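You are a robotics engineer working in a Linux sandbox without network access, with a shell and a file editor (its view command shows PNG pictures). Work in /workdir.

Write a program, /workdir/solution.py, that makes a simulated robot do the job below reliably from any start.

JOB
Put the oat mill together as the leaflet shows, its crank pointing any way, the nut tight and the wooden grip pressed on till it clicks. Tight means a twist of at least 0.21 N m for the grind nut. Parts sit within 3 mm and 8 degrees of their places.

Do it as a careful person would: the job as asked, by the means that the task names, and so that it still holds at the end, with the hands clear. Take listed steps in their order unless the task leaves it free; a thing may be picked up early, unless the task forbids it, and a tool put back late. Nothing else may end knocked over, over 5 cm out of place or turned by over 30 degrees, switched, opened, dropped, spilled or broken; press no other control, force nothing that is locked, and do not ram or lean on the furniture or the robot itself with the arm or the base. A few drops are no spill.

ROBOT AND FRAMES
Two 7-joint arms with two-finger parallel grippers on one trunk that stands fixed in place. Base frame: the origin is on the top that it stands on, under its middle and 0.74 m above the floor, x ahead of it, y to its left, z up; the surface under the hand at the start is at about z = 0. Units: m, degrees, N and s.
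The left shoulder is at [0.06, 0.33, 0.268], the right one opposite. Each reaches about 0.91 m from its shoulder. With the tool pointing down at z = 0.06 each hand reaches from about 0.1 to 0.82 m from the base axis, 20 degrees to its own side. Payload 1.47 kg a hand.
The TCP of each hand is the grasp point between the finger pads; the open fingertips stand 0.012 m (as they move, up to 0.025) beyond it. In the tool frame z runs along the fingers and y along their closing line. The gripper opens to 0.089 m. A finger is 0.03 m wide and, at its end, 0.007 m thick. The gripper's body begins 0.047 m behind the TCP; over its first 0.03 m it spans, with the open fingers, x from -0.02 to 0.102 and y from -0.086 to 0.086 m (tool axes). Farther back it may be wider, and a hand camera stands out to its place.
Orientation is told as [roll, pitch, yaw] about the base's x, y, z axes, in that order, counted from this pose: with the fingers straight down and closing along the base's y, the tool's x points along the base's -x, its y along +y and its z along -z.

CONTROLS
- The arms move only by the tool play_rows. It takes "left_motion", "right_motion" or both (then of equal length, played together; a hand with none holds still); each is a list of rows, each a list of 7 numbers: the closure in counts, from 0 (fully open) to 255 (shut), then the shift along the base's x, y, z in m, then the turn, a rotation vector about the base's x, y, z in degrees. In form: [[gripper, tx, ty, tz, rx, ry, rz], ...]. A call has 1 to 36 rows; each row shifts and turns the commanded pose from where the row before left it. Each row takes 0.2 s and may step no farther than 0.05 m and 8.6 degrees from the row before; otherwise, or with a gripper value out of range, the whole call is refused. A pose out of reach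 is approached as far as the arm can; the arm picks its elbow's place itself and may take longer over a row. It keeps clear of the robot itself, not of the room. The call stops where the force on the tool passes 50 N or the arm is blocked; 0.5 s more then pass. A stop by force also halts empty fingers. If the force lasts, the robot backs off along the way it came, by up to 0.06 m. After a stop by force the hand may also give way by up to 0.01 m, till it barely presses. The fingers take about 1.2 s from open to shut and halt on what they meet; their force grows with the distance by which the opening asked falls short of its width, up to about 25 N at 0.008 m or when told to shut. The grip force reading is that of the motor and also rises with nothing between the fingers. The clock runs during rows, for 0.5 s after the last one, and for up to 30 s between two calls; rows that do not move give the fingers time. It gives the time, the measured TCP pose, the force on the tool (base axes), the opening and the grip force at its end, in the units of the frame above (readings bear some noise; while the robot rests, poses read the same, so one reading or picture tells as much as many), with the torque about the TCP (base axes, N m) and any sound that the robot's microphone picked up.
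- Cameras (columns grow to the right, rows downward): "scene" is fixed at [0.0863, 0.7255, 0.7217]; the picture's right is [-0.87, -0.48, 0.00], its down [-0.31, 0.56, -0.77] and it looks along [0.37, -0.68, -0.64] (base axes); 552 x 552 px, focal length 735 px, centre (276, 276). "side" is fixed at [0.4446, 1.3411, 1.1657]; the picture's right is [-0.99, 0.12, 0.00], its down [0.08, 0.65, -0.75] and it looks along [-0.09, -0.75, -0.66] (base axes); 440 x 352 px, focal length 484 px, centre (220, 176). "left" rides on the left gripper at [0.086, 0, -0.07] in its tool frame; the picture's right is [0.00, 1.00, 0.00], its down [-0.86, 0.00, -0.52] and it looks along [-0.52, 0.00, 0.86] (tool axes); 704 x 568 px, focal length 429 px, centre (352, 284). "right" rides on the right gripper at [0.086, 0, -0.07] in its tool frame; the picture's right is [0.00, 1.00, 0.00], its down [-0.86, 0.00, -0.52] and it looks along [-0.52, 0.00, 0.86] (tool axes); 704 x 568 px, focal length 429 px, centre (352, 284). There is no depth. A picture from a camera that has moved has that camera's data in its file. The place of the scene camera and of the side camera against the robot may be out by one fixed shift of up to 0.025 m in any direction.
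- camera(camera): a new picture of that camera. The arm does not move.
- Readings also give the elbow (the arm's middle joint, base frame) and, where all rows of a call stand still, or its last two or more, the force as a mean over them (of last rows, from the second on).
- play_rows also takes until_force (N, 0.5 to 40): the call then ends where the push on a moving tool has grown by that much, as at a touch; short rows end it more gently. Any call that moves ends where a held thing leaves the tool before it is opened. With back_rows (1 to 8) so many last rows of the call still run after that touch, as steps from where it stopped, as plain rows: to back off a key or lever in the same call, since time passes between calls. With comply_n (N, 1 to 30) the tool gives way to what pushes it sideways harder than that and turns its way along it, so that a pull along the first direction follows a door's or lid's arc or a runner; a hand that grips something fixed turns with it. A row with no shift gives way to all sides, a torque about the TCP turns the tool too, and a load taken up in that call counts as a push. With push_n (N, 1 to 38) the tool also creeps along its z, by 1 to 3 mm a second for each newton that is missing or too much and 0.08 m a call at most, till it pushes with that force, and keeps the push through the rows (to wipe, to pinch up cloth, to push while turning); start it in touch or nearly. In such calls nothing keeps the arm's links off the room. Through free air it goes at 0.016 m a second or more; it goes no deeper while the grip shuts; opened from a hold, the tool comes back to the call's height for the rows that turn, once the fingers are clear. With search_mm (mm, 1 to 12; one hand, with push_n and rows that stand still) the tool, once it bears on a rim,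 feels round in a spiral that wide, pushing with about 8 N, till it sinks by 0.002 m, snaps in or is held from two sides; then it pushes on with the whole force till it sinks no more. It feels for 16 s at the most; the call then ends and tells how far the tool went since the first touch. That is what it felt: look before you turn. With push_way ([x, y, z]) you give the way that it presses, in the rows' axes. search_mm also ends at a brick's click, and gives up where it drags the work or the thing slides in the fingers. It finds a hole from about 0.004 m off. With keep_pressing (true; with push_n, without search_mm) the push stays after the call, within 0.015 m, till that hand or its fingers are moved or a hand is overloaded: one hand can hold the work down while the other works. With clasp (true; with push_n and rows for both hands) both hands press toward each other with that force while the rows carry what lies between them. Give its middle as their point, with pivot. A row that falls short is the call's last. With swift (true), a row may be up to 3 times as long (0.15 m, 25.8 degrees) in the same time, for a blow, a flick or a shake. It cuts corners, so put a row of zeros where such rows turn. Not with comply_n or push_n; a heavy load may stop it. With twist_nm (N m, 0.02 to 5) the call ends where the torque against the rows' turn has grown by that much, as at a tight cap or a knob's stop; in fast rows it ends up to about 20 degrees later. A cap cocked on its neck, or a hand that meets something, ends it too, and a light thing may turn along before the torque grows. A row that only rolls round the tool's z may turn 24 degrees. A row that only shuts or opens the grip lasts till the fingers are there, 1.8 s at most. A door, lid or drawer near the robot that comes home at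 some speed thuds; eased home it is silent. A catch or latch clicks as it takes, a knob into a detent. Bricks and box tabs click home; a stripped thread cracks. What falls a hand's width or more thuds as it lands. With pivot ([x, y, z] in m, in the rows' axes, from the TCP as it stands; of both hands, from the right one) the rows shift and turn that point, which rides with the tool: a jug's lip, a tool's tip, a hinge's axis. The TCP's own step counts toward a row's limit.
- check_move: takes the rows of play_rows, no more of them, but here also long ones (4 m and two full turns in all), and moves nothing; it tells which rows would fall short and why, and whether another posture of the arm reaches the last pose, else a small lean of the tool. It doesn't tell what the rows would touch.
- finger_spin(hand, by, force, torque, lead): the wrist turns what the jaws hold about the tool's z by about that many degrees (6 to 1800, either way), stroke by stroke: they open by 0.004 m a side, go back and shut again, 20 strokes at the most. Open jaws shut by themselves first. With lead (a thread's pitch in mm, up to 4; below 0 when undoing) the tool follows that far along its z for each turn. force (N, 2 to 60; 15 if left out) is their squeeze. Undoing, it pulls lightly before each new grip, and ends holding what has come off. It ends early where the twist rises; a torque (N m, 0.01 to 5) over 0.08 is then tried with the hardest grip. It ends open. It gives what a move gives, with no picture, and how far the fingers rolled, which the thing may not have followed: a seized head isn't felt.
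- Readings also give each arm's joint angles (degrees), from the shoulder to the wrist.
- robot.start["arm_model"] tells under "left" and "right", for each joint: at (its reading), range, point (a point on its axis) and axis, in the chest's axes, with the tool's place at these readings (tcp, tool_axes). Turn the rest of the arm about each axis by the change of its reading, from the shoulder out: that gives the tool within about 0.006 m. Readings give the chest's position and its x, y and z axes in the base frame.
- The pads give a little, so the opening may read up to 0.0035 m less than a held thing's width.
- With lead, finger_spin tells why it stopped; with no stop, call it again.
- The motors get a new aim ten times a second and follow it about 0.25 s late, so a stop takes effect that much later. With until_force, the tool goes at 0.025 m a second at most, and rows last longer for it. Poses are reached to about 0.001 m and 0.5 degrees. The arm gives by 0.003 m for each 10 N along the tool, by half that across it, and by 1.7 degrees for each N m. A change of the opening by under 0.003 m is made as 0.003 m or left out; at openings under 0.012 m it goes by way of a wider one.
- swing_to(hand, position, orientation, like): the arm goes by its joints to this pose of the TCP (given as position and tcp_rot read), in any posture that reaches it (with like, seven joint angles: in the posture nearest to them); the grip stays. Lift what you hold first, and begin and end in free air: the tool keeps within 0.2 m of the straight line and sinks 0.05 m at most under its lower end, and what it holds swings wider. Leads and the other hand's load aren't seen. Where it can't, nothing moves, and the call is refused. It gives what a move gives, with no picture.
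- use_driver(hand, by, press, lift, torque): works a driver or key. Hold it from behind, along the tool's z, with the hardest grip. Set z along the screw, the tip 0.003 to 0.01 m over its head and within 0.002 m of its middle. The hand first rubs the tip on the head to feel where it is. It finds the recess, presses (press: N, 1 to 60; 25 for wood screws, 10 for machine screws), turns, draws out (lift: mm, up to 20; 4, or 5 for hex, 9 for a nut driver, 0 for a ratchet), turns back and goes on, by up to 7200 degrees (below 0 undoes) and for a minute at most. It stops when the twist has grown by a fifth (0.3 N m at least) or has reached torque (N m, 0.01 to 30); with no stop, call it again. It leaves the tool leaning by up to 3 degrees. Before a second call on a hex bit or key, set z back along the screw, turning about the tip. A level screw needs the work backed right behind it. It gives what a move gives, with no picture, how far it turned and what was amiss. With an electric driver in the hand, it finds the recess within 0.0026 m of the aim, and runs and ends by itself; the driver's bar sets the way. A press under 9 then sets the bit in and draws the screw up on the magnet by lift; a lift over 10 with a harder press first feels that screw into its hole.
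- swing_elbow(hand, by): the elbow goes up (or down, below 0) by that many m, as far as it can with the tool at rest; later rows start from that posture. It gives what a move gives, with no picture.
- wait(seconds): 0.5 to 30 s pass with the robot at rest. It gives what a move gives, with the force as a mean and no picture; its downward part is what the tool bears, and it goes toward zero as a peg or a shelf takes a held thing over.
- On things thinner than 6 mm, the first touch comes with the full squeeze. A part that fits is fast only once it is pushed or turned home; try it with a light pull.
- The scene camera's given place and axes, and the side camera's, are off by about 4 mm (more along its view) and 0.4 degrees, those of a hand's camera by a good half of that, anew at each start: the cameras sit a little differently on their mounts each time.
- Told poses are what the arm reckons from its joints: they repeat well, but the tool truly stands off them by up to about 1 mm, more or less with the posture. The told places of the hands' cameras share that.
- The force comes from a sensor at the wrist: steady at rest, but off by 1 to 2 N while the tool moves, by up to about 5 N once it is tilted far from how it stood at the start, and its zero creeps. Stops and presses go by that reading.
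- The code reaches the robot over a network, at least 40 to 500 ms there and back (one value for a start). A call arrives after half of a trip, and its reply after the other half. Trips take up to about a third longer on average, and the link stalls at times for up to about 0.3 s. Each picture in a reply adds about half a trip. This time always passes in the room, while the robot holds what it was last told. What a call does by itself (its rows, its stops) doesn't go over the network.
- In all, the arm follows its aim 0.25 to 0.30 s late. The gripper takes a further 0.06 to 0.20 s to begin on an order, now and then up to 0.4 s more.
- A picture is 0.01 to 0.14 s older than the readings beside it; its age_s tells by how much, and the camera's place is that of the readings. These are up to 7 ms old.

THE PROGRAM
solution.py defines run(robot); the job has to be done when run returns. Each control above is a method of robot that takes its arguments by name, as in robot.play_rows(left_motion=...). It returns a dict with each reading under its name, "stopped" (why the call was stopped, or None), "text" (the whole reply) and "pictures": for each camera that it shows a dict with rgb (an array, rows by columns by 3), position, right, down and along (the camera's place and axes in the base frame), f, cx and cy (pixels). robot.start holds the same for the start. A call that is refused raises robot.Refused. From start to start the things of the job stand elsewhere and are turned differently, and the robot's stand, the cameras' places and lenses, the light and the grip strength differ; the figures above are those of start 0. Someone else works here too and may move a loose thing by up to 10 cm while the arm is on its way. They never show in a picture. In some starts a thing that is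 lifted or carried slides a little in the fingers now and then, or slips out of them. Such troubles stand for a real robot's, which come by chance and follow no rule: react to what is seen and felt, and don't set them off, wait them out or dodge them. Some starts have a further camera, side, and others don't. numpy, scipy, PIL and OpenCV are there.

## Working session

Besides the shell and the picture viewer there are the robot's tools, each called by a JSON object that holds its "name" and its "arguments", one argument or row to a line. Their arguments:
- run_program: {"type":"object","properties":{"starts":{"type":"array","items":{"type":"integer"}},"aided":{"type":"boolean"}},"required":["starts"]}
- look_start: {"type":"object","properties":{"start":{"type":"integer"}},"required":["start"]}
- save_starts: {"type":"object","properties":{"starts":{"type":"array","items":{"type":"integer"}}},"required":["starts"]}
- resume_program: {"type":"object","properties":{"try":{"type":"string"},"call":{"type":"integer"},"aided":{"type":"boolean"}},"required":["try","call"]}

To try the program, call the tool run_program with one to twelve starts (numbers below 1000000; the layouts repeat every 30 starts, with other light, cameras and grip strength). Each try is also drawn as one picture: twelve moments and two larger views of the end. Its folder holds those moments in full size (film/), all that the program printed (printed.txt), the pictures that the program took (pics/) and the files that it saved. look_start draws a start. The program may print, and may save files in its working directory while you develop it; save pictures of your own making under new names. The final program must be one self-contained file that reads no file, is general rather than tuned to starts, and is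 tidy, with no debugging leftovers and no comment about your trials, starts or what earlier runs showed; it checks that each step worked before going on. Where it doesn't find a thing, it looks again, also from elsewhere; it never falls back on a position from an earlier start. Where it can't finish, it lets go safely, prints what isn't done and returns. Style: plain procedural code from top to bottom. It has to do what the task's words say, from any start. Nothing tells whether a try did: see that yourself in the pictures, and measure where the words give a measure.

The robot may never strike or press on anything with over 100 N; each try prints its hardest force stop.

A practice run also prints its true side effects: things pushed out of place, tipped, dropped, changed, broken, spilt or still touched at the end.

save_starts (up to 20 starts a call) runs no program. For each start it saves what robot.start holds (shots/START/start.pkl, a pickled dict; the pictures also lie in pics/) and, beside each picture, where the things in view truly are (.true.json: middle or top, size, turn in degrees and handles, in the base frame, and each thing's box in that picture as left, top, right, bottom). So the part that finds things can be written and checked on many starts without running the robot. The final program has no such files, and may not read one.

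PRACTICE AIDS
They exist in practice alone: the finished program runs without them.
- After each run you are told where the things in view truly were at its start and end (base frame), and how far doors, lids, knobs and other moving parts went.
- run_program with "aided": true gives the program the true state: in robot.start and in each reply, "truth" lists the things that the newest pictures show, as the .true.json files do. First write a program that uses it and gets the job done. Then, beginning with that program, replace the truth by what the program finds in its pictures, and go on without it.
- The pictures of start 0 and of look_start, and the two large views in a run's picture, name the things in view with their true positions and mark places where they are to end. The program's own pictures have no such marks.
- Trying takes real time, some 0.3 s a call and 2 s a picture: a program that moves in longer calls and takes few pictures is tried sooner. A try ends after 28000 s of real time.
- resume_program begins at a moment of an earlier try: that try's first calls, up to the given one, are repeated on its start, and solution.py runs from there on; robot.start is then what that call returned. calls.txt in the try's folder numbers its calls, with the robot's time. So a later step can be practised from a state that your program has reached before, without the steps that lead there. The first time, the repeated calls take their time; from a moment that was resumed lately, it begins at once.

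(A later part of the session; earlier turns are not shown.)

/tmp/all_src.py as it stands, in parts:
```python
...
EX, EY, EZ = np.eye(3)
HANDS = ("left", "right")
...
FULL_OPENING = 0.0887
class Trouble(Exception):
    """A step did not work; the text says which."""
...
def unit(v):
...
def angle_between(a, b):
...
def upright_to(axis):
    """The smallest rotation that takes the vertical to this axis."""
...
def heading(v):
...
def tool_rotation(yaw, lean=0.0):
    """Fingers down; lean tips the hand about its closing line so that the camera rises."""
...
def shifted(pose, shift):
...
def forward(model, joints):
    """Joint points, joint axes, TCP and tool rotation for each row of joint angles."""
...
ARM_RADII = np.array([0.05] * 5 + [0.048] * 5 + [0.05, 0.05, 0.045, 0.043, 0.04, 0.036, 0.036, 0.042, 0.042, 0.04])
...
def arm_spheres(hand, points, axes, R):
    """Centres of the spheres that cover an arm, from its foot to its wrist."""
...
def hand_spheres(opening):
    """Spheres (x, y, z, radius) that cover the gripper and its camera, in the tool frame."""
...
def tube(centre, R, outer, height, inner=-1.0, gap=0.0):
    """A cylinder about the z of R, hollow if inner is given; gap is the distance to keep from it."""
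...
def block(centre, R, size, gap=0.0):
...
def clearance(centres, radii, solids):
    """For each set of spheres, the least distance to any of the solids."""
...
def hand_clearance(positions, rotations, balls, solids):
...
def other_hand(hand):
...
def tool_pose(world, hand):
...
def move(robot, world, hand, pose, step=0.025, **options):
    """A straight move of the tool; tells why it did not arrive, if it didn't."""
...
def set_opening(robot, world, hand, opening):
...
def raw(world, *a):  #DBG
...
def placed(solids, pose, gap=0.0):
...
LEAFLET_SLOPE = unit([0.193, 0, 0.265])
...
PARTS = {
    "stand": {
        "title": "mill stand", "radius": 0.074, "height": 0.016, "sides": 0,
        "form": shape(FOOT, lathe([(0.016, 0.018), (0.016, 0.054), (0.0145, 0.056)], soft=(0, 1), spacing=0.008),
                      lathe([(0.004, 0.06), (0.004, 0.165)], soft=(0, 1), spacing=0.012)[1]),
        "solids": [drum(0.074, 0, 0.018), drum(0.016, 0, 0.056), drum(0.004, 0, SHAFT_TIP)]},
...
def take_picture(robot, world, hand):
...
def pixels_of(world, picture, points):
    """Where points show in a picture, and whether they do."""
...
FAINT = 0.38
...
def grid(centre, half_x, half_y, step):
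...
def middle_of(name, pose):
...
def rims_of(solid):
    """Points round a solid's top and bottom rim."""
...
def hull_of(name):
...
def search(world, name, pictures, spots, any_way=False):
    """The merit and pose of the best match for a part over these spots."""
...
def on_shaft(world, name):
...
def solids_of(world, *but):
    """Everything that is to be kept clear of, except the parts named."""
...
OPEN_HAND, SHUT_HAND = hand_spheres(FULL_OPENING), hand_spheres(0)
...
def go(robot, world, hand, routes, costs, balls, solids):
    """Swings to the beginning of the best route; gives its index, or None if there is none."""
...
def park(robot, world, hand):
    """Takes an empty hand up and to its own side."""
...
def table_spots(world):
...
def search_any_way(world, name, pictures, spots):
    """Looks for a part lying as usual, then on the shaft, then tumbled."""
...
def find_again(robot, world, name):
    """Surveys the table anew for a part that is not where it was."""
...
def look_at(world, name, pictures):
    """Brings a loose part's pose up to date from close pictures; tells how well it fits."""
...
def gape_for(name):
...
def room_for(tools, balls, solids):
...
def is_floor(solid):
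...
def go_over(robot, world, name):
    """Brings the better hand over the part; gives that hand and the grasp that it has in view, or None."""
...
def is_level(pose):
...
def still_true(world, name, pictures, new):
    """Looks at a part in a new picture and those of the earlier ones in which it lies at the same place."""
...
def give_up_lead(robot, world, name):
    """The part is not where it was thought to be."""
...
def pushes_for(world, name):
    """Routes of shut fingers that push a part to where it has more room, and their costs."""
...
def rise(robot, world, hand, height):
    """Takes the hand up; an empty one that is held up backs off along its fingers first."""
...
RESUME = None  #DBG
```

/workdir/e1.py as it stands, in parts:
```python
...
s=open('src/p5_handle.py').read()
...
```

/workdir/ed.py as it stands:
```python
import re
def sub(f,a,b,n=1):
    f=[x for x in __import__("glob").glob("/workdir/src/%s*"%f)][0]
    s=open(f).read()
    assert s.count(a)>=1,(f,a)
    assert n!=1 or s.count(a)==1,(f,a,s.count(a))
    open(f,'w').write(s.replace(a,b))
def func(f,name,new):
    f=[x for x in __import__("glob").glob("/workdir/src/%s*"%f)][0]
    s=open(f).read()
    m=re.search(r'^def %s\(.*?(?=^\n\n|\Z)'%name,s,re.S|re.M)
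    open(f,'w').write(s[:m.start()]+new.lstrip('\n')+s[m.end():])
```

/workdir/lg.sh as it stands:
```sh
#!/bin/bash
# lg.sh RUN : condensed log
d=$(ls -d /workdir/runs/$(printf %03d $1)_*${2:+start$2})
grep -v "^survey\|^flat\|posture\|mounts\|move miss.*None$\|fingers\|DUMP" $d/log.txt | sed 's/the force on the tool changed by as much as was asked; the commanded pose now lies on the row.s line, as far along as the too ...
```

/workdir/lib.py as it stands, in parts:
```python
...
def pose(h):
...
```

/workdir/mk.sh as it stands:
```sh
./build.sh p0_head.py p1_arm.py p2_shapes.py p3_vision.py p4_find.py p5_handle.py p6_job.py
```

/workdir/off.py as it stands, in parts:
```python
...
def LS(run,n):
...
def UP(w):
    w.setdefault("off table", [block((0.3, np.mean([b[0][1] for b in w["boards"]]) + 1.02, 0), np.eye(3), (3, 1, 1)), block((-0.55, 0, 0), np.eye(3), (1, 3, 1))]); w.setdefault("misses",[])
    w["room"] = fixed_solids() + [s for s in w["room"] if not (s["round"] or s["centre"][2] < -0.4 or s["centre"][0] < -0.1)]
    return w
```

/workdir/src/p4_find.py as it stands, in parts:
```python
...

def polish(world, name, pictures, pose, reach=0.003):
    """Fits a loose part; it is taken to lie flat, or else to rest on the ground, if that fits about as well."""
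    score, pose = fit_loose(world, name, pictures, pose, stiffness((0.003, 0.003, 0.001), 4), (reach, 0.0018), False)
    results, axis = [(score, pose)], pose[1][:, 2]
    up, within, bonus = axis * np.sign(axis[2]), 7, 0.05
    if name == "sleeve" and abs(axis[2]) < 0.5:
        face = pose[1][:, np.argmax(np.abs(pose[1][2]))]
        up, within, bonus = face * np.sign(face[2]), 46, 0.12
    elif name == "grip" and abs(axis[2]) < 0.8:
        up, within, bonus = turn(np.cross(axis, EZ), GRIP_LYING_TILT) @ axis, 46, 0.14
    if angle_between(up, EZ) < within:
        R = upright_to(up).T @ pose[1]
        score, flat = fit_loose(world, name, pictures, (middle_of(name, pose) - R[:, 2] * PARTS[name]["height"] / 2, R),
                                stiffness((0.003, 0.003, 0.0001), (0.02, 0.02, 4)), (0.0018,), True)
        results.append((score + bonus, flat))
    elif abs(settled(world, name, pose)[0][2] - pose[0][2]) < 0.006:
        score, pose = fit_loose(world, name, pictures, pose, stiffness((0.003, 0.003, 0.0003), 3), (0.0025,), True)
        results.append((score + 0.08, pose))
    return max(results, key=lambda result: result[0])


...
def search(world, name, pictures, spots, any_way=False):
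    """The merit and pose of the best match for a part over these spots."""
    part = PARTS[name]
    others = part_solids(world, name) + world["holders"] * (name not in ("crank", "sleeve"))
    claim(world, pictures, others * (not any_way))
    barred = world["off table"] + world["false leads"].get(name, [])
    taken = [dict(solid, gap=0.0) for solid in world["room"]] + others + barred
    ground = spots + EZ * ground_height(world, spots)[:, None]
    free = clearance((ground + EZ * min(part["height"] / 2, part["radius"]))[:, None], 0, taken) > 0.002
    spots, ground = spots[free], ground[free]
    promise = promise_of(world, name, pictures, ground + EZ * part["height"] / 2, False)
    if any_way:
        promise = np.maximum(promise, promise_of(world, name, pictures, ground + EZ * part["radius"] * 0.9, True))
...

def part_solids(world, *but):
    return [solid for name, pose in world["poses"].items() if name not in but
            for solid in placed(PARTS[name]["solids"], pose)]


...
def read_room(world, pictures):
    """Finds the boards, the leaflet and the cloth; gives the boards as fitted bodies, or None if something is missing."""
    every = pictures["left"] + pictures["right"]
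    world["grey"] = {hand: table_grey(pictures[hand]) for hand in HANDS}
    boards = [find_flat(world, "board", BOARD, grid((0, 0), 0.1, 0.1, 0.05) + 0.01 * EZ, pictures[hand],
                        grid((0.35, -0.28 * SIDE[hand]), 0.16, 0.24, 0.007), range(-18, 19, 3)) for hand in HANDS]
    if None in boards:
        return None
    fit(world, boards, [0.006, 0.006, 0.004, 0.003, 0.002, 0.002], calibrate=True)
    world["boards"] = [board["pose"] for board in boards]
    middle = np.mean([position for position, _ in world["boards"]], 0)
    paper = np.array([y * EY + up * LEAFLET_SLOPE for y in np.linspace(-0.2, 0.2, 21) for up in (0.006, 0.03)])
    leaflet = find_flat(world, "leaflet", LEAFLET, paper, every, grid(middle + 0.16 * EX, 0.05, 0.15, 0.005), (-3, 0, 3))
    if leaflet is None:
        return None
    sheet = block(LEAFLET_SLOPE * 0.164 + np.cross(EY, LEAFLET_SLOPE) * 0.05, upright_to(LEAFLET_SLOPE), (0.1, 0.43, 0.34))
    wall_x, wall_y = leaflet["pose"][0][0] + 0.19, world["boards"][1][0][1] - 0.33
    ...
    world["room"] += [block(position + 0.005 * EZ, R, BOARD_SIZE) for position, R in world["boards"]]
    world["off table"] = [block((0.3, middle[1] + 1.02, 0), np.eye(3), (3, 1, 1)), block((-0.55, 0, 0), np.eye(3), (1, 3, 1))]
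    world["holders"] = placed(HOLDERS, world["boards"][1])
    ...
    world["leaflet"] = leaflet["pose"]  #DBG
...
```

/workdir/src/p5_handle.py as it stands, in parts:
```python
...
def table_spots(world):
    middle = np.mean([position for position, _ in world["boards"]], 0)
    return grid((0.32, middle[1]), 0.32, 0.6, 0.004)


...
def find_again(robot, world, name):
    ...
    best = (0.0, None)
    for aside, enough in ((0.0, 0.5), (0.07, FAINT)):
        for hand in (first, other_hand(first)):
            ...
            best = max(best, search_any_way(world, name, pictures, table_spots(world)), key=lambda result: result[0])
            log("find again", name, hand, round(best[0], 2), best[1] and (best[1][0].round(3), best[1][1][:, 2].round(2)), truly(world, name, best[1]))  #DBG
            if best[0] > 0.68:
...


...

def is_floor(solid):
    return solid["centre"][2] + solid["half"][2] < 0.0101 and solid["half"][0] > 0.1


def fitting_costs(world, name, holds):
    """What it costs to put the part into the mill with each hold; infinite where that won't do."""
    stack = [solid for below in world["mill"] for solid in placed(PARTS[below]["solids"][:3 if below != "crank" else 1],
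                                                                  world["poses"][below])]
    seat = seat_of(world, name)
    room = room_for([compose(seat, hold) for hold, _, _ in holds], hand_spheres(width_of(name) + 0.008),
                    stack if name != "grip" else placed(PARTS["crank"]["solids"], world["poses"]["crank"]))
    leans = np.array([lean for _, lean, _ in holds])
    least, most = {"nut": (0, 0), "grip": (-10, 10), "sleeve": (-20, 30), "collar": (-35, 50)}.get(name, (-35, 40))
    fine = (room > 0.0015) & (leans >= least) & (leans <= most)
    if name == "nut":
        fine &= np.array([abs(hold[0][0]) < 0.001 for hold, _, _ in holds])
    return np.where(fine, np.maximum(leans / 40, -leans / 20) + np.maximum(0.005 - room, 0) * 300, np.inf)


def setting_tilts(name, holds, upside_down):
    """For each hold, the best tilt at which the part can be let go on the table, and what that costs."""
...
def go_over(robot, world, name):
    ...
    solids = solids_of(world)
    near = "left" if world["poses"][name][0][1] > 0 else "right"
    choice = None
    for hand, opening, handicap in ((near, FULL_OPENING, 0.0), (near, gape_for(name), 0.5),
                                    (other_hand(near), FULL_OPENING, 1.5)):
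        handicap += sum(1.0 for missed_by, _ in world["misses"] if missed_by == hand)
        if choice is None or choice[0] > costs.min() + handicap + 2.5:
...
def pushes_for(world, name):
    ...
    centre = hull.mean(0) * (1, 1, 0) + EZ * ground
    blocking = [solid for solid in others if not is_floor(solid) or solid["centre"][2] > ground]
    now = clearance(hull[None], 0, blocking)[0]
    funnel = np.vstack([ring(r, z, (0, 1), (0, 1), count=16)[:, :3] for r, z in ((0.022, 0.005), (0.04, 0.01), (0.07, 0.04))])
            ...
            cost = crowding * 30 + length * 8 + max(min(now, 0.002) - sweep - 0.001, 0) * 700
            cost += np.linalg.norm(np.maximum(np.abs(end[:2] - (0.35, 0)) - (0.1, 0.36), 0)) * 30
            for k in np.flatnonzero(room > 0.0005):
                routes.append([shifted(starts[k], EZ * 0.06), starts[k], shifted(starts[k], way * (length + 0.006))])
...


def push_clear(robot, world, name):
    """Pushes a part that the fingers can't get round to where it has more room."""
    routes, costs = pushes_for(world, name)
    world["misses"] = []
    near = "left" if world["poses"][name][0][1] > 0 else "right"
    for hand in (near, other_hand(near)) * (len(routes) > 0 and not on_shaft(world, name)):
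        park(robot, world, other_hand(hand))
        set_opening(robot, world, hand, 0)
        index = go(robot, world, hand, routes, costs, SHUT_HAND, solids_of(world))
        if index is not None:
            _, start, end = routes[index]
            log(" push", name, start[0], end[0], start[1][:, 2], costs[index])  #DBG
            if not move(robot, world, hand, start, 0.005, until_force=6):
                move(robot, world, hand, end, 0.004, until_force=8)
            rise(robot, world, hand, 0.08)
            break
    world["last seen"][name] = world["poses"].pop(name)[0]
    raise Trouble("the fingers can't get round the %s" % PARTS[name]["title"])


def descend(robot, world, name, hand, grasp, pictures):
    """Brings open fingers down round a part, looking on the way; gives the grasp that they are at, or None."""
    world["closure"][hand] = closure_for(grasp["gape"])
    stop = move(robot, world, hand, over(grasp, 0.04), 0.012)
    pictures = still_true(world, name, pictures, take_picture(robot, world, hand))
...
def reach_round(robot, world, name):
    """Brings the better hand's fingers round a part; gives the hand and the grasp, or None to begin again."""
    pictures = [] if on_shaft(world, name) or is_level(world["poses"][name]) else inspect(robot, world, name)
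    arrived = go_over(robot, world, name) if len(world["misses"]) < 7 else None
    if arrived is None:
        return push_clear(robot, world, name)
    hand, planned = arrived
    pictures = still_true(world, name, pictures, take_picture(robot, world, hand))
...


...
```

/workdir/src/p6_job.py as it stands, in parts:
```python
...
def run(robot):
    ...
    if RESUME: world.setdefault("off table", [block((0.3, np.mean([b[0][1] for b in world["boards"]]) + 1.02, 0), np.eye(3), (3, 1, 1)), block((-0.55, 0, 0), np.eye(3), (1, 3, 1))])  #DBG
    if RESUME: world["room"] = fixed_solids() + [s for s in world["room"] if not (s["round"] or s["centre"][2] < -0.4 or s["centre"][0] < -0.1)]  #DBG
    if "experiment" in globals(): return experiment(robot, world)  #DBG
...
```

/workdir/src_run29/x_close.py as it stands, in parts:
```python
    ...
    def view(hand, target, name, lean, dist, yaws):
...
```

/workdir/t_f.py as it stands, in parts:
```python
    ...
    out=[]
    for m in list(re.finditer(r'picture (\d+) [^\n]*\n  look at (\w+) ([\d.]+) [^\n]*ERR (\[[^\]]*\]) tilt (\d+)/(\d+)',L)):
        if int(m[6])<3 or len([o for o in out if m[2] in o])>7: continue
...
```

```bash
cd /workdir && grep -h "^survey grip\|^survey collar" runs/030_start*/log.txt | cut -c1-230 | sed 's/np.float64//g; s/array//g; s/  */ /g'; W=210 ./lg.sh 30 28 | sed -n '/===== grip/,$p' | grep -v "picture\|lower\|fitting room" | head -24;  W=210 ./lg.sh 30 7 | grep -A22 "MISHAP" | grep -v "picture\|lower\|fitting room\|on shaft\|mill" | head -50; python3 pic.py 30:17 $(grep -B1 "look at collar 0.82 \[442" runs/030_start17/log.txt | grep -o "picture [0-9]*" | cut -d' ' -f2) 1 4 6
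```

```text
survey collar [((0.93), ([ 0.263, -0.367, 0.015])), ((0.96), ([ 0.262, -0.367, 0.017])), ((0.93), ([ 0.263, -0.367, 0.015]))] [ 0.2615 -0.3672 0.0127] [0.2242 0.054 0.973 ]
survey grip [((1.0), ([ 0.507, -0.358, 0.013])), ((0.77), ([ 0.507, -0.359, 0.013])), ((0.99), ([ 0.507, -0.358, 0.013]))] [ 0.5146 -0.3721 0.0112] [-0.4852 0.8632 0.1392]
survey collar [((0.85), ([ 0.193, -0.052, 0.005])), ((0.66), ([ 0.192, -0.052, 0.011])), ((0.84), ([ 0.193, -0.051, 0.005]))] [ 0.1928 -0.0515 0. ] [ 0. -0. 1.]
survey grip [((1.01), ([ 0.486, -0.161, 0.013])), ((1.0), ([ 0.486, -0.161, 0.013])), ((0.85), ([ 0.486, -0.162, 0.013]))] [ 0.4824 -0.1452 0.0112] [ 0.2211 -0.9653 0.1392]
survey collar [((0.97), ([ 0.257, -0.368, 0.017])), ((0.95), ([ 0.257, -0.368, 0.019])), ((0.93), ([ 0.257, -0.368, 0.015]))] [ 0.2558 -0.3683 0.0122] [0.1929 0.0366 0.9805]
survey grip [((0.72), ([0.639, 0.011, 0.013])), ((0.69), ([ 0.368, -0.303, 0.023])), ((0.68), ([ 0.37 , -0.303, 0.023]))] [0.6489 0.0232 0.0112] [-0.5899 -0.7954 0.1392]
survey collar [((0.91), ([ 0.242, -0.259, 0.005])), ((0.9), ([ 0.242, -0.259, 0.005])), ((0.94), ([ 0.242, -0.259, 0.007]))] [ 0.2418 -0.2583 0.0021] [ 0.1017 -0.1105 0.9887]
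survey grip [((0.75), ([ 0.415, -0.395, 0.023])), ((0.69), ([ 0.413, -0.396, 0.023])), ((0.57), ([ 0.413, -0.394, 0.023]))] [ 0.4094 -0.4101 0.0212] [0.3226 0.9362 0.1392]
survey collar [((0.83), ([ 0.167, -0.365, 0.011])), ((0.48), ([ 0.168, -0.365, 0.014])), ((0.51), ([ 0.165, -0.365, 0.009]))] [ 0.1697 -0.3652 0.008 ] [-0.6615 -0.0262 0.7495]
survey grip [((0.76), ([ 0.224, -0.275, 0.023])), ((0.69), ([ 0.224, -0.274, 0.023])), ((0.55), ([ 0.227, -0.273, 0.023]))] [ 0.2175 -0.2607 0.0212] [ 0.4345 -0.8898 0.1392]
survey collar [((0.9), ([ 0.151, -0.345, 0.005])), ((0.85), ([ 0.151, -0.345, 0.005])), ((0.86), ([ 0.151, -0.345, 0.005]))] [ 0.1509 -0.3445 0.0009] [ 0.0457 -0.0312 0.9985]
survey grip [((0.74), ([ 0.307, -0.455, 0.023])), ((0.62), ([ 0.307, -0.455, 0.023])), ((0.72), ([ 0.307, -0.455, 0.023]))] [ 0.3189 -0.4657 0.0212] [-0.7338 0.6649 0.1392]
survey collar [((0.87), ([ 0.215, -0.294, 0.01 ])), ((0.87), ([ 0.215, -0.294, 0.01 ])), ((0.68), ([ 0.214, -0.294, 0.007]))] [ 0.2169 -0.2943 0.0064] [-0.5252 0.0051 0.8509]
survey grip [((0.68), ([ 0.275, -0.406, 0.023])), ((0.65), ([ 0.277, -0.407, 0.023])), ((0.54), ([ 0.277, -0.405, 0.023]))] [ 0.2876 -0.4161 0.0212] [-0.7635 0.6306 0.1392]
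survey collar [((0.94), ([ 0.298, -0.217, 0.015])), ((0.98), ([ 0.298, -0.218, 0.017])), ((0.93), ([ 0.298, -0.217, 0.015]))] [ 0.2968 -0.2175 0.0123] [ 0.1863 -0.0292 0.9821]
survey grip [((0.69), ([ 0.399, -0.273, 0.023])), ((0.62), ([ 0.396, -0.27 , 0.023])), ((0.52), ([ 0.398, -0.273, 0.027]))] [ 0.4014 -0.2577 0.0212] [-0.1195 -0.983 0.1392]
===== grip t 721.1
 look at grip 0.83 [ 293.7 -413.2 21.2] [-0.79 0.6 0.14] 134.5 moved 6.3 ERR [ 1.1 -0.6 0.4] tilt 81/82
 look at grip 0.82 [ 293.5 -412.9 21.1] [-0.78 0.61 0.14] 134.4 moved 0.4 ERR [ 0.9 -0.2 0.3] tilt 82/82
 grasp grip left (180, 60, True) direct False 7.8 of 21 total 10.61 [ 74. 55. 7. 57. -25. 54. -129.] 0.0887
 look at grip 0.82 [ 293.4 -412.7 21.1] [-0.79 0.6 0.14] 134.7 moved 0.2 ERR [ 0.8 -0.1 0.3] tilt 82/82
 look at grip 0.81 [ 293.4 -412.7 21.1] [-0.79 0.6 0.14] 134.7 moved 0.0 ERR [ 0.8 -0.1 0.3] tilt 82/82
 at grasp None 1.03 0.6 [0.3 0.2 0.6]
 closed 0.0256 [0.4 0.5 0.8] hold [-18.0068 0. 28.1085] was y -0.28506210607329163
 lifted 0.0256 [ 0.3 -0.1 0.1]
 in hand 0.0 0.88 [ 2.1325 0.4028 -1.7239] [-0.0167 -4.5454 -0.1686]
 in hand 0.05 0.87 [1.1826 0.4005 0.282 ] [ 0.0004 -0.0782 0.0003]
 set down grip lean 65 tilt -6.0 68
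MISHAP there is no place for the wooden grip
 in hand 0.0 0.86 [-0.3166 0.2011 0.366 ] [ 0.0023 -0.1655 0.0045]
 in hand 0.05 0.87 [-0.7898 0.1952 -0.4712] [ 0.0012 0.0684 -0.0017]
 set down grip lean 65 tilt -6.0 67
 look at grip 1.0 [390.9 418.4 0. ] [-0. 0. 1.] -0.0 moved 1.2 ERR [ 0.9 -0.6 0. ] tilt 0/0
 grasp grip left (315, 0, True) direct True 0.52 of 449 total 0.95 [ 13. -17. -28. 152. -11. 44. 129.] 0.0887
 look at grip 0.94 [390.2 419.6 0. ] [-0. 0. 1.] -0.0 moved 1.3 ERR [0.2 0.6 0. ] tilt 0/0
 look at grip 0.94 [390.3 419.4 0. ] [-0. 0. 1.] -0.0 moved 0.2 ERR [0.3 0.4 0. ] tilt 0/0
 at grasp None 0.98 0.7 [0.5 0.2 0.5]
 closed 0.0256 [0.6 0.1 0.5] hold [ 0.006 0. 34.3894] was y -0.31740285957204684
 lifted 0.0256 [0.2 0.3 0.1]
 in hand 0.0 0.58 [0.2396 0.3908 0.6802] [-0.0078 0.079 0.0091]
```

```bash
cd /workdir && cat > e6.py <<'E'
from ed import *
func('p4','claim','''
def claim(world, pictures, clouds):
    """Marks where the things with these points show, so that their edges are not taken for those of something else."""
    for picture in pictures:
        picture["claimed"][:] = 0
        for points in clouds:
            pixels, _, _, local = pixels_of(world, picture, points)
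            if np.any(local[:, 2] > 0.02):
                hull = cv2.convexHull(np.rint(pixels[local[:, 2] > 0.02]).astype(np.int32))
                cv2.fillConvexPoly(picture["claimed"], hull, 1)
                cv2.polylines(picture["claimed"], [hull], True, 1, 4)
''')
sub('p4','claim(world, pictures, others * (not any_way))','claim(world, pictures, world["clutter"] + [rims_of(solid) for solid in others if not any_way])')
sub('p4','''    world["off table"] =''','''    world["clutter"] = clutter_of(leaflet["pose"])
    world["off table"] =''')
sub('p4','''def part_solids(world''','''def clutter_of(leaflet):
    """Points on the leaflet and on the robot's feet, whose pictures and bolts look like parts."""
    sheet = np.array([y * EY + up * LEAFLET_SLOPE for y in np.linspace(-0.21, 0.21, 15) for up in np.linspace(0, 0.33, 12)])
    feet = [np.vstack([rims_of(tube((0.06, y, z), np.eye(3), radius, 0.01)) for z in heights])
            for y in (-0.33, 0.33) for radius, heights in ((0.063, [0.005]), (0.045, np.arange(0, 0.3, 0.03)))]
    return [sheet @ leaflet[1].T + leaflet[0], *feet]


def part_solids(world''')
sub('p4','''def polish(world''','''def is_floor(solid):
    return solid["centre"][2] + solid["half"][2] < 0.0101 and solid["half"][0] > 0.1


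def props_for(world, name, height):
    """The solids that stand up above this height, and so can prop or stop a part."""
    return [solid for solid in solids_of(world, name) if not is_floor(solid) or solid["centre"][2] > height]


def could_rest(world, name, pose):
    """Whether a part could stay like this: on an end, on its side, or propped by something."""
    tilt = angle_between(pose[1][:, 2], EZ)
    if name == "crank" or not 9 < tilt < 171 or (58 if name in ("hopper", "grip") else 78) < tilt < 102:
        return True
    hull = hull_of(name) @ pose[1].T + pose[0]
    props = [dict(solid, gap=0.0) for solid in props_for(world, name, hull[:, 2].min()) + world["cloth"]]
    return clearance(hull[None], 0, props)[0] < 0.007


def polish(world''')
sub('p4','''        results.append((score + 0.08, pose))
''','''        results.append((score + 0.08, pose))
    results = [(score * (1 if could_rest(world, name, pose) else 0.6), pose) for score, pose in results]
''')
sub('p5','''def is_floor(solid):
    return solid["centre"][2] + solid["half"][2] < 0.0101 and solid["half"][0] > 0.1


''','')
sub('p5','''    blocking = [solid for solid in others if not is_floor(solid) or solid["centre"][2] > ground]
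''','''    blocking = props_for(world, name, ground)
''')
sub('p5','''(0.1, 0.36), 0)) * 30
''','''(0.1, 0.36), 0)) * 30 + max(0.12 - end[0], 0) * 150
''')
sub('p5','grid((0.32, middle[1]), 0.32, 0.6, 0.004)','grid((0.31, middle[1]), 0.35, 0.6, 0.004)')
sub('p5','((0.0, 0.5), (0.07, FAINT))','((0.0, 0.6), (0.07, FAINT))')
func('p5','inspect','''
def hands_for(world, name):
    """Both hands, the one on a part's side first."""
    return HANDS if world["poses"][name][0][1] > 0 else HANDS[::-1]


def inspect(robot, world, name):
    """Close pictures of a part from both of its ends; none if it isn't there."""
    views = list(itertools.product(range(-80, 81, 20), (0, 15, 30), (0.085, 0.13, 0.19)))
    costs = np.array([abs(off) / 40 + lean / 20 + distance * 40 for off, lean, distance in views])
    pictures, looked = [], False
    for hand in hands_for(world, name):
        park(robot, world, other_hand(hand))
        facing = heading(world["poses"][name][1][:, 2])
        for end in (0, 180):
            middle, solids = middle_of(name, world["poses"][name]), solids_of(world)
            rotations = [tool_rotation(facing + end + off, lean) for off, lean, _ in views]
            tools = [(middle - R[:, 2] * view[2], R) for R, view in zip(rotations, views)]
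            free = np.flatnonzero(room_for(tools, OPEN_HAND, solids) > 0.012)
            if len(free) and go(robot, world, hand, [[tools[k]] for k in free], costs[free], OPEN_HAND, solids) is not None:
                set_opening(robot, world, hand, FULL_OPENING)
                pictures, looked = still_true(world, name, pictures, take_picture(robot, world, hand)), True
        if looked:
            break
    return pictures
''')
func('p5','push_clear','''
def push_clear(robot, world, name):
    """Pushes a part that the fingers can't get round to where it has more room."""
    routes, costs = pushes_for(world, name)
    world["misses"] = []
    for hand in hands_for(world, name) * (len(routes) > 0 and not on_shaft(world, name)):
        park(robot, world, other_hand(hand))
        set_opening(robot, world, hand, 0)
        index = go(robot, world, hand, routes, costs, SHUT_HAND, solids_of(world))
        if index is not None:
            _, start, end = routes[index]
            log(" push", name, start[0], end[0], start[1][:, 2], costs[index])  #DBG
            if not move(robot, world, hand, start, 0.005, until_force=6):
                move(robot, world, hand, end, 0.004, until_force=8)
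            pushed = (tool_pose(world, hand)[0] - start[0]) * (1, 1, 0)
            world["poses"][name] = shifted(world["poses"][name], pushed - 0.006 * unit(pushed))
            rise(robot, world, hand, 0.1)
            if not inspect(robot, world, name):
                find_again(robot, world, name)
            break
    else:
        world["last seen"][name] = world["poses"].pop(name)[0]
    raise Trouble("the fingers can't get round the %s" % PARTS[name]["title"])
''')
sub('p5','''    pictures = [] if on_shaft(world, name) or is_level(world["poses"][name]) else inspect(robot, world, name)
    arrived = go_over(robot, world, name) if len(world["misses"]) < 7 else None
    if arrived is None:
        return push_clear(robot, world, name)
''','''    pictures, arrived = [], None
    if (on_shaft(world, name) or is_level(world["poses"][name])) and len(world["misses"]) < 7:
        arrived = go_over(robot, world, name)
    if arrived is None:
        pictures = inspect(robot, world, name)
        if not pictures:
            return give_up_lead(robot, world, name)
        arrived = go_over(robot, world, name) if len(world["misses"]) < 7 else None
    if arrived is None:
        return push_clear(robot, world, name)
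''')
sub('p5','''    near = "left" if world["poses"][name][0][1] > 0 else "right"
    choice = None
    for hand, opening, handicap in ((near, FULL_OPENING, 0.0), (near, gape_for(name), 0.5),
                                    (other_hand(near), FULL_OPENING, 1.5)):
''','''    near, far = hands_for(world, name)
    choice = None
    for hand, opening, handicap in ((near, FULL_OPENING, 0.0), (near, gape_for(name), 0.5), (far, FULL_OPENING, 2.0)):
''')
sub('p6','''    if RESUME: world["room"] =''','''    if RESUME: world["clutter"] = clutter_of(world["leaflet"])  #DBG
    if RESUME: world["room"] =''')
E
python3 e6.py && ./mk.sh && sed -i 's/w.setdefault("misses",\[\])/w.setdefault("misses",[]); w["clutter"]=clutter_of(w["leaflet"])/' off.py && cat > t_c.py <<'E'
exec(open('off.py').read())
import time,re
show=lambda *a:None
L=open('runs/030_start17/log.txt').read().split('\n')
last=[];k=0
for l in L:
    m=re.match(r'  picture (\d+)',l)
    if m: last.append(int(m.group(1)))
    if l.startswith('find again') or (l.startswith('  look at collar') and k>0):
        k+=1
        ns=last[-3:] if l.startswith('find') else last[-1:]
        ps=[LS((30,17),n) for n in ns]; w=UP(ps[-1][1]); ps=[p for p,_ in ps]; w['truth']={}
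        log=lambda *a:None
        if l.startswith('find'): r=search_any_way(w,'collar',ps,table_spots(w))
        else: r=look_at(w,'collar',ps),w['poses']['collar']
        print(ns,re.sub(' +',' ',l)[:75],'->',round(r[0],2),r[1] and r[1][0].round(3),r[1] and round(angle_between(r[1][1][:,2],EZ)))
        if k>22: break
ps=[LS((30,13),n) for n in range(1,8)]; w=UP(ps[-1][1]); ps=[p for p,_ in ps[:6]]
r=search(w,'grip',ps,table_spots(w)); print(r[0],w['dbg'])
E
python3 t_c.py
```

```text
[49, 50, 51] find again collar right 0.6 (array([ 0.132, -0.329, 0.009]), array([-0.79,  -> 0.5 [ 0.366 -0.587  0.012] 90
[52, 53, 54] find again collar left 0.6 (array([0.133, 0.334, 0.009]), array([-0.78, -0. -> 0.59 [0.625 0.103 0.01 ] 53
[55, 56, 57] find again collar left 0.59 (array([0.132, 0.343, 0.009]), array([-0.78, -0 -> 0.54 [0.625 0.103 0.01 ] 54
[58, 59, 60] find again collar right 0.69 (array([ 0.631, -0.369, 0.009]), array([0.79,  -> 0.5 [ 0.366 -0.585  0.012] 90
[61, 62, 63] find again collar right 0.6 (array([ 0.132, -0.333, 0.009]), array([-0.78,  -> 0.59 [ 0.416 -0.104  0.013] 98
[64, 65, 66] find again collar left 0.61 (array([0.133, 0.342, 0.009]), array([-0.78, -0 -> 0.58 [0.63  0.182 0.009] 52
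[67, 68, 69] find again collar left 0.59 (array([0.132, 0.318, 0.01 ]), array([-0.79, 0. -> 0.49 [0.628 0.021 0.009] 50
[70, 71, 72] find again collar right 0.59 (array([0.132, 0.318, 0.01 ]), array([-0.79, 0 -> 0.63 [ 0.409 -0.092  0.012] 81
[73, 74, 75] find again collar left 0.61 (array([0.436, 0.1 , 0.015]), array([-0.93, 0.1 -> 0.61 [0.436 0.1   0.015] 111
[76, 77, 78] find again collar right 0.61 (array([0.436, 0.1 , 0.015]), array([-0.93, 0. -> 0.59 [ 0.416 -0.107  0.013] 98
[79]  look at collar 0.82 [442. 3.7 10.2] [-0.85 -0.01 0.52] -179.9 moved 97.5 E -> 0.61 [0.442 0.092 0.015] 119
[80]  look at collar 0.46 [441.8 17.5 10.1] [-0.83 -0.02 0.55] 179.9 moved 13.8  -> 0.54 [0.425 0.014 0.007] 59
[80]  look at collar 0.62 [426.5 -7.6 8.2] [ 0.67 -0.16 0.73] -0.3 moved 14.8 ER -> 0.54 [0.425 0.014 0.007] 59
[81]  look at collar 0.61 [438.4 -11.8 14.7] [-0.87 0.09 -0.47] -0.2 moved 5.9 E -> 0.28 [ 0.426 -0.008  0.008] 43
[82]  look at collar 0.74 [461.5 117.3 10.1] [-0.84 0.07 0.54] -179.3 moved 131. -> 0.7 [0.461 0.117 0.01 ] 57
[83]  look at collar 0.51 [461.9 116.3 10.2] [-0.84 0.15 0.52] -179.0 moved 0.8  -> 0.68 [0.444 0.123 0.01 ] 59
[83]  look at collar 0.7 [443. 109.5 10. ] [ 0.84 -0.06 0.54] 0.4 moved 13.8 ERR -> 0.68 [0.444 0.123 0.01 ] 59
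[84]  look at collar 0.64 [443.4 121. 10.5] [ 0.88 -0.11 0.46] 0.8 moved 11.3 ER -> 0.53 [0.443 0.108 0.011] 64
[85]  look at collar 0.59 [443.7 122.8 11. ] [ 0.91 -0.04 0.42] 1.6 moved 2.2 ER -> 0.66 [0.483 0.117 0.008] 44
[87]  look at collar 0.77 [464.1 163. 9.6] [ 0.8 -0.03 0.6 ] 0.3 moved 44.8 ERR  -> 0.5 [0.462 0.124 0.01 ] 57
[88]  look at collar 0.59 [586.5 96.1 12. ] [0.02 1. 0.01] 89.4 moved 134.2 ERR  -> 0.5 [0.385 0.078 0.012] 93
[88]  look at collar 0.62 [470.5 192. 11. ] [-0.92 0.03 0.4 ] 180.0 moved 29.3 E -> 0.5 [0.385 0.078 0.012] 93
[89]  look at collar 0.42 [469.4 200.8 10.8] [-0.91 -0.01 0.42] -179.2 moved 8.7 -> 0.72 [0.488 0.157 0.002] 8
0.6880593348703793 [(np.float64(0.68), array([ 0.368, -0.303,  0.023])), (np.float64(0.69), array([ 0.369, -0.303,  0.023])), (np.float64(0.57), array([ 0.365, -0.305,  0.023])), (np.float64(0.43), array([ 0.368, -0.303,  0.023])), (np.float64(0.47), array([ 0.365, -0.303,  0.026])), (np.float64(0.68), array([ 0.37 , -0.303,  0.023])), (np.float64(0.52), array([ 0.367, -0.296,  0.023]))]
```

```bash
cd /workdir && cat > t_c.py <<'E'
exec(open('off.py').read())
ims=[]
for n in (73,82,89,71):
    p,w=LS((30,17),n); w=UP(w)
    claim(w,[p],w['clutter'])
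    im=p['raw'][:,:,::-1].copy()
    cs,_=cv2.findContours(p['claimed'].copy(),cv2.RETR_LIST,cv2.CHAIN_APPROX_NONE); cv2.drawContours(im,cs,-1,(0,0,255),1)
    for pt in ((0.436,0.1,0.012),(0.461,0.117,0.01),(0.488,0.157,0.005),(0.409,-0.092,0.012),(0.625,0.103,0.01)):
        px,sh,_,_=pixels_of(w,p,np.array([pt])); cv2.circle(im,tuple(int(v) for v in px[0]),16,(255,0,0),1)
    ims.append(im)
print(w['leaflet'])
cv2.imwrite('v/a.png',np.vstack([np.hstack(ims[:2]),np.hstack(ims[2:])]))
E
python3 t_c.py
```

```text
(array([ 0.4467, -0.1067,  0.    ]), array([[ 1.    , -0.0014, -0.    ],
       [ 0.0014,  1.    , -0.0002],
       [ 0.    ,  0.0002,  1.    ]]))
```

View /workdir/v/a.png

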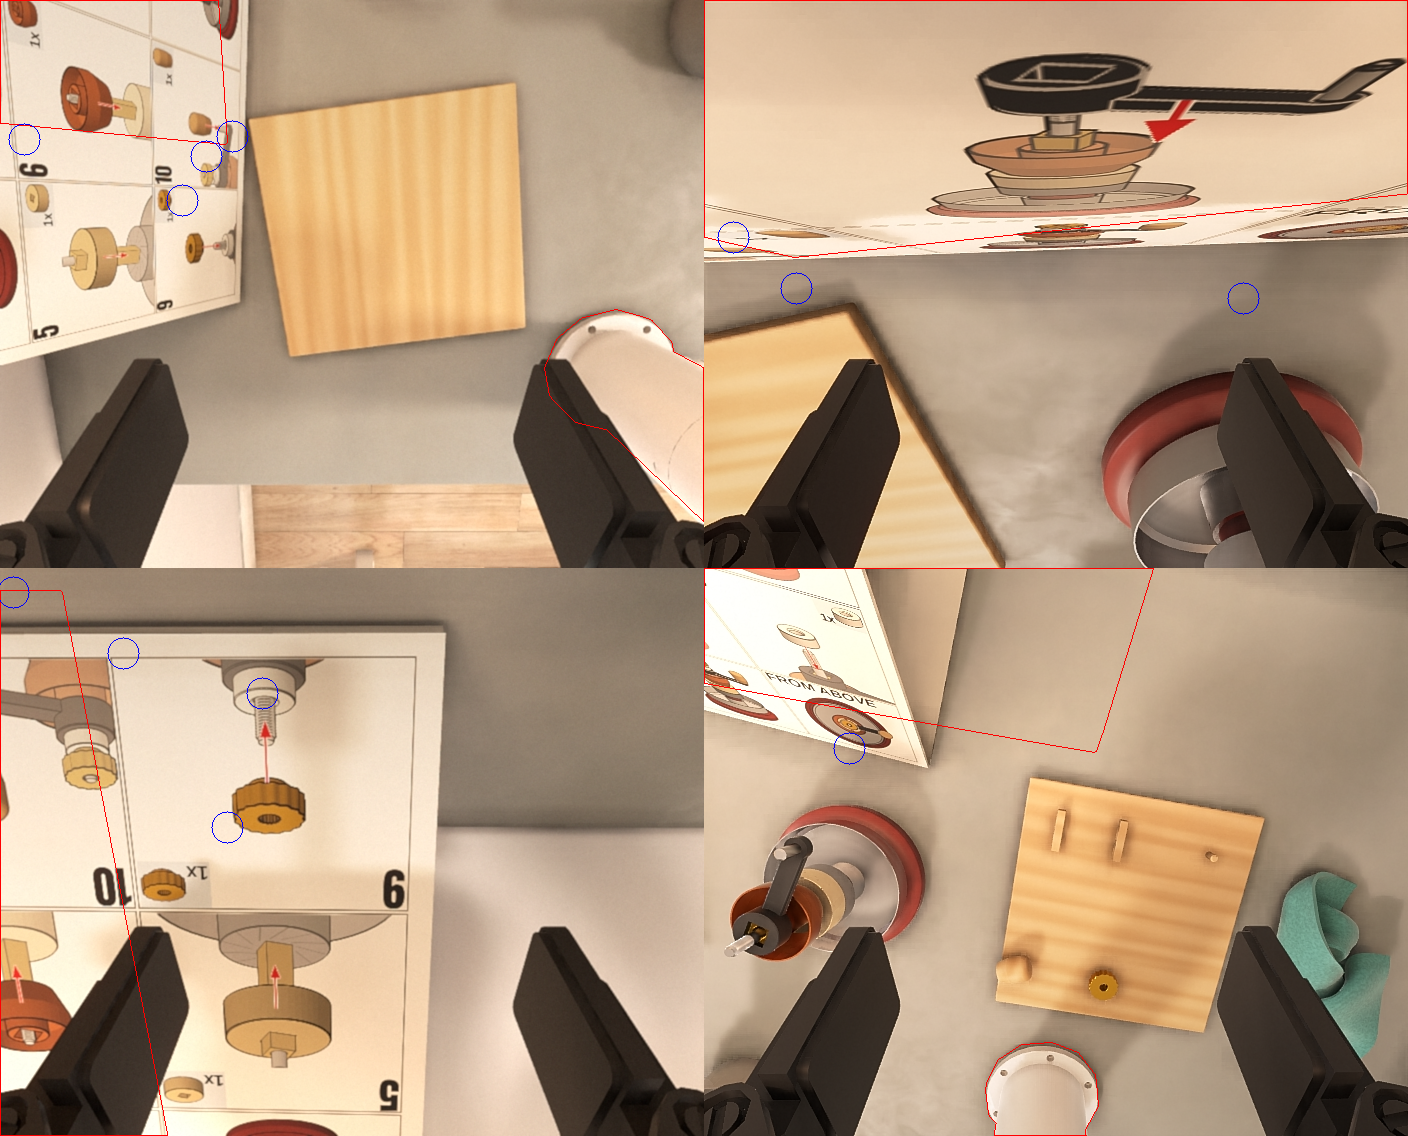

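```bash
cd /workdir && cat > t_c.py <<'E'
exec(open('off.py').read())
ims=[]
_,w=LS((30,17),73); w=UP(w)
for n in (2,5,50,53,62,65):
    p,_=LS((30,17),n)
    claim(w,[p],w['clutter'])
    im=p['raw'][:,:,::-1].copy()
    cs,_=cv2.findContours(p['claimed'].copy(),cv2.RETR_LIST,cv2.CHAIN_APPROX_NONE); cv2.drawContours(im,cs,-1,(0,0,255),2)
    cv2.putText(im,str(n),(5,560),0,1,(0,255,255),2)
    ims.append(im)
cv2.imwrite('v/a.png',cv2.resize(np.vstack([np.hstack(ims[:3]),np.hstack(ims[3:])]),None,fx=.6,fy=.6,interpolation=cv2.INTER_AREA))
E
python3 t_c.py; ls runs/030_start17 | grep -v "^[so][0-9]"; grep -v "^survey\|flat" runs/030_start17/log.txt | sed -n '/picture 58 /,/picture 63 /p' | cut -c1-200
```

```text
calls.txt
film
film.png
log.txt
pics
printed.txt
raw.txt
solution.py
world_bed.pkl
world_collar.pkl
world_crank.pkl
world_hopper.pkl
world_mishap1.pkl
world_mishap2.pkl
world_mishap3.pkl
world_mishap4.pkl
world_mishap5.pkl
world_mishap6.pkl
world_pan.pkl
world_runner.pkl
world_sleeve.pkl
  picture 58 right t 574.6 cpu 94 21:57:58
  posture right 0.17 0.0 [-15. -48.  15. 144.  16.  66. -18.] path 1
  picture 59 right t 578.0 cpu 94 21:58:01
  posture right 0.21 0.0 [-20. -50.  22. 140.  -1.  83.  75.] path 1
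  picture 60 right t 581.8 cpu 94 21:58:04
  mill [(0.81, array([-0.3,  0.6, -0. ])), (0.71, array([-0.3,  0.6, -0. ]))]
    on shaft [(0.1, 144.0), (0.25, 161.4)]
find again collar right 0.69 (array([ 0.631, -0.369,  0.009]), array([0.79, 0.04, 0.61])) ERR [640.2 104.    7.2] tilt 52/0
    fingers 0 255 0.0
  posture right 26.43 25.9 [ -3.  19.  -9. 125.  83.  29.  89.] path 3
 push collar [ 0.61   -0.4012  0.0297] [ 0.61   -0.3702  0.0297] [ 0.5523  0.342  -0.7602] 25.895885260956472
    move miss [ 0.3  0.3 -0.1  0.2 -0.   0. ] None
    move miss [-0.2  0.4  0.1  0.2 -0.   0. ] None
    move miss [-0.6  0.5  0.2  0.1  0.1 -0. ] None
MISHAP the fingers can't get round the white collar
    move miss [ 0.1 -1.1  0.4  0.1 -0.  -0. ] None
DUMP mishap3 t 607.5
    fingers 0.0887 0 0.0888
  posture right 0.53 0.0 [ -3. -41.  11. 137.  25.  83. -88.] path 3
  picture 61 right t 621.0 cpu 98 21:58:36
  posture right 0.17 0.0 [ -9. -47.  10. 144.  12.  65. -14.] path 1
  picture 62 right t 624.4 cpu 99 21:58:38
  posture right 0.21 0.0 [ -1. -46.  10. 140. -11.  84.  87.] path 1
  picture 63 right t 629.7 cpu 99 21:58:42
```

View /workdir/v/a.png

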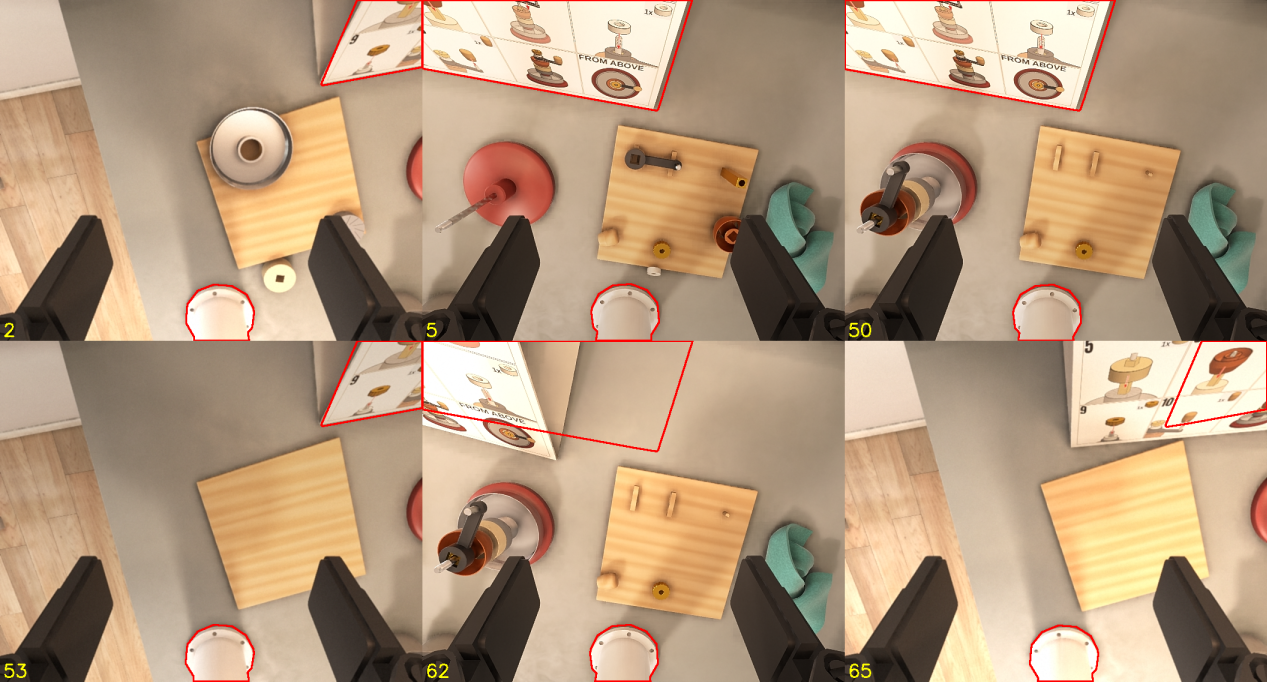

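```bash
cd /workdir && cat > t_c.py <<'E'
exec(open('off.py').read())
import re
_,w=LS((30,17),60); w=UP(w)
txt=open('runs/030_start17/raw.txt').read().split('-----')[1:]
R=[]
for b in txt:
    t=float(re.search(r'\nt: ([\d.]+)',b).group(1)); q=eval(re.search(r'right_joint angles: (\[.*?\])',b).group(1)); f=eval(re.search(r'right_force: (\[.*?\])',b).group(1)); o=float(re.search(r'right_grip_width: ([-\d.]+)',b).group(1))
    R.append((t,np.array(q),f,o,b.split('\n')[0][:60]))
slab=[s for s in w['room'] if not s['round'] and abs(s['half'][1]-0.215)<1e-6]
wedge=placed([block(LEAFLET_SLOPE * 0.164 + np.cross(EY, LEAFLET_SLOPE) * 0.085, upright_to(LEAFLET_SLOPE), (0.17, 0.43, 0.34))],w['leaflet'])
for a,b in zip(R,R[1:]):
    if 578<b[0]<625:
        J=np.linspace(a[1],b[1],30); P,A,tcp,Rr=forward(w['model']['right'],J)
        balls=hand_spheres(max(b[3],0))
        print(b[0],b[1].round(),tcp[-1].round(3),b[2],[round(float(x),3) for s in (slab,wedge) for x in (hand_clearance(tcp,Rr,balls,s).min(),clearance(arm_spheres('right',P,A,Rr)[:,5:],ARM_RADII[5:],s).min())],b[4][:30])
E
python3 t_c.py
```

```text
581.8 [-20. -50.  22. 140.  -1.  83.  75.] [ 0.319 -0.341  0.326] [0.2, -0.9, -0.5] [0.22, 1.0, 0.222, 1.0]  swing [-0.2 -0.6 -0.4  0.6 -3
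588.7 [-20. -50.  22. 140.  -1.  83.  75.] [ 0.319 -0.341  0.326] [-0.1, -0.8, -0.5] [0.274, 1.0, 0.276, 1.0]  [255, 0, 0, 0, 0, 0, 0] 1 {} 
590.6 [-23. -60.  14. 143.  -1.  55.  82.] [ 0.384 -0.385  0.434] [0.1, -3.0, -0.2] [0.265, 1.0, 0.267, 1.0]  swing [-0.  -0.3  0.5  3.3 -1
592.6 [-22. -27.  10. 140.  40.  48.  89.] [ 0.491 -0.342  0.295] [-0.3, -0.6, 0.4] [0.112, 0.279, 0.114, 0.281]  swing [ 0.1  0.5 -0.4  3.   1
594.6 [-20.   6.   4. 138.  81.  40.  96.] [ 0.545 -0.362  0.123] [-1.1, -0.6, 0.4] [0.011, 0.172, 0.013, 0.174]  swing [-0.2 -0.4 -0.1 -1.3  0
596.1 [ -4.  19.  -8. 125.  83.  30.  89.] [ 0.611 -0.402  0.09 ] [-0.5, -0.7, 0.1] [0.019, 0.137, 0.021, 0.139]  swing [ 0.5 -0.3 -0.1  2.8  1
599.5 [ -6.  28.  -7. 122.  94.  29.  77.] [ 0.61  -0.401  0.029] [-0.4, -0.7, 0.6] [0.046, 0.113, 0.048, 0.115]  [255, 9.25185853854297e-18, 1
602.1 [ -3.  27.  -5. 123.  98.  26.  76.] [ 0.61  -0.37   0.029] [-0.3, -1.1, 0.4] [0.014, 0.091, 0.016, 0.093]  [255, 1.3877787807814457e-17,
604.5 [ -3.  17.  -8. 125.  80.  28.  93.] [ 0.614 -0.391  0.107] [-0.4, -0.8, 0.3] [0.014, 0.091, 0.016, 0.093]  [255, 0.0006615581699546283, 
607.5 [ -4.   6. -13. 122.  57.  37. 114.] [ 0.622 -0.424  0.216] [-0.5, -0.9, 0.1] [0.036, 0.132, 0.038, 0.134]  [255, 0.000655273367340048, -
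610.0 [ -4.   6. -13. 122.  58.  37. 114.] [ 0.621 -0.422  0.216] [-1.9, -0.2, 0.5] [0.046, 0.194, 0.048, 0.196]  [0, 0, 0, 0, 0, 0, 0] 1 {} 
612.4 [ -3.  -8.   3. 129.  53.  59. 122.] [ 0.515 -0.188  0.265] [-1.3, 1.4, 1.1] [-0.007, 0.157, -0.005, 0.159]  swing [ 0.4 -0.9  0.1 -3.8 -0
616.3 [ -0. -18.   2. 130.  36.  62.  24.] [ 0.475 -0.21   0.301] [-0.8, 1.2, 0.5] [0.05, 0.17, 0.052, 0.172]  swing [ 0.4  0.3  0.1 -0.3  3
619.5 [ -3. -29.   5. 132.  21.  66. -75.] [ 0.439 -0.248  0.334] [-0.4, 0.6, -0.2] [0.112, 0.24, 0.114, 0.242]  swing [ 0.5  0.4  0.1 -2.5 -4
621.0 [ -1. -41.   9. 138.  24.  82. -87.] [ 0.329 -0.2    0.326] [-0.9, 1.2, 0.1] [0.157, 0.309, 0.159, 0.311]  swing [-0.6  0.1  0.1  0.  -5
624.4 [ -8. -47.  10. 144.  11.  65. -13.] [ 0.381 -0.291  0.327] [-0.3, -0.5, -0.3] [0.215, 1.0, 0.217, 1.0]  swing [-0.2 -0.6  0.  -0.3  1
```

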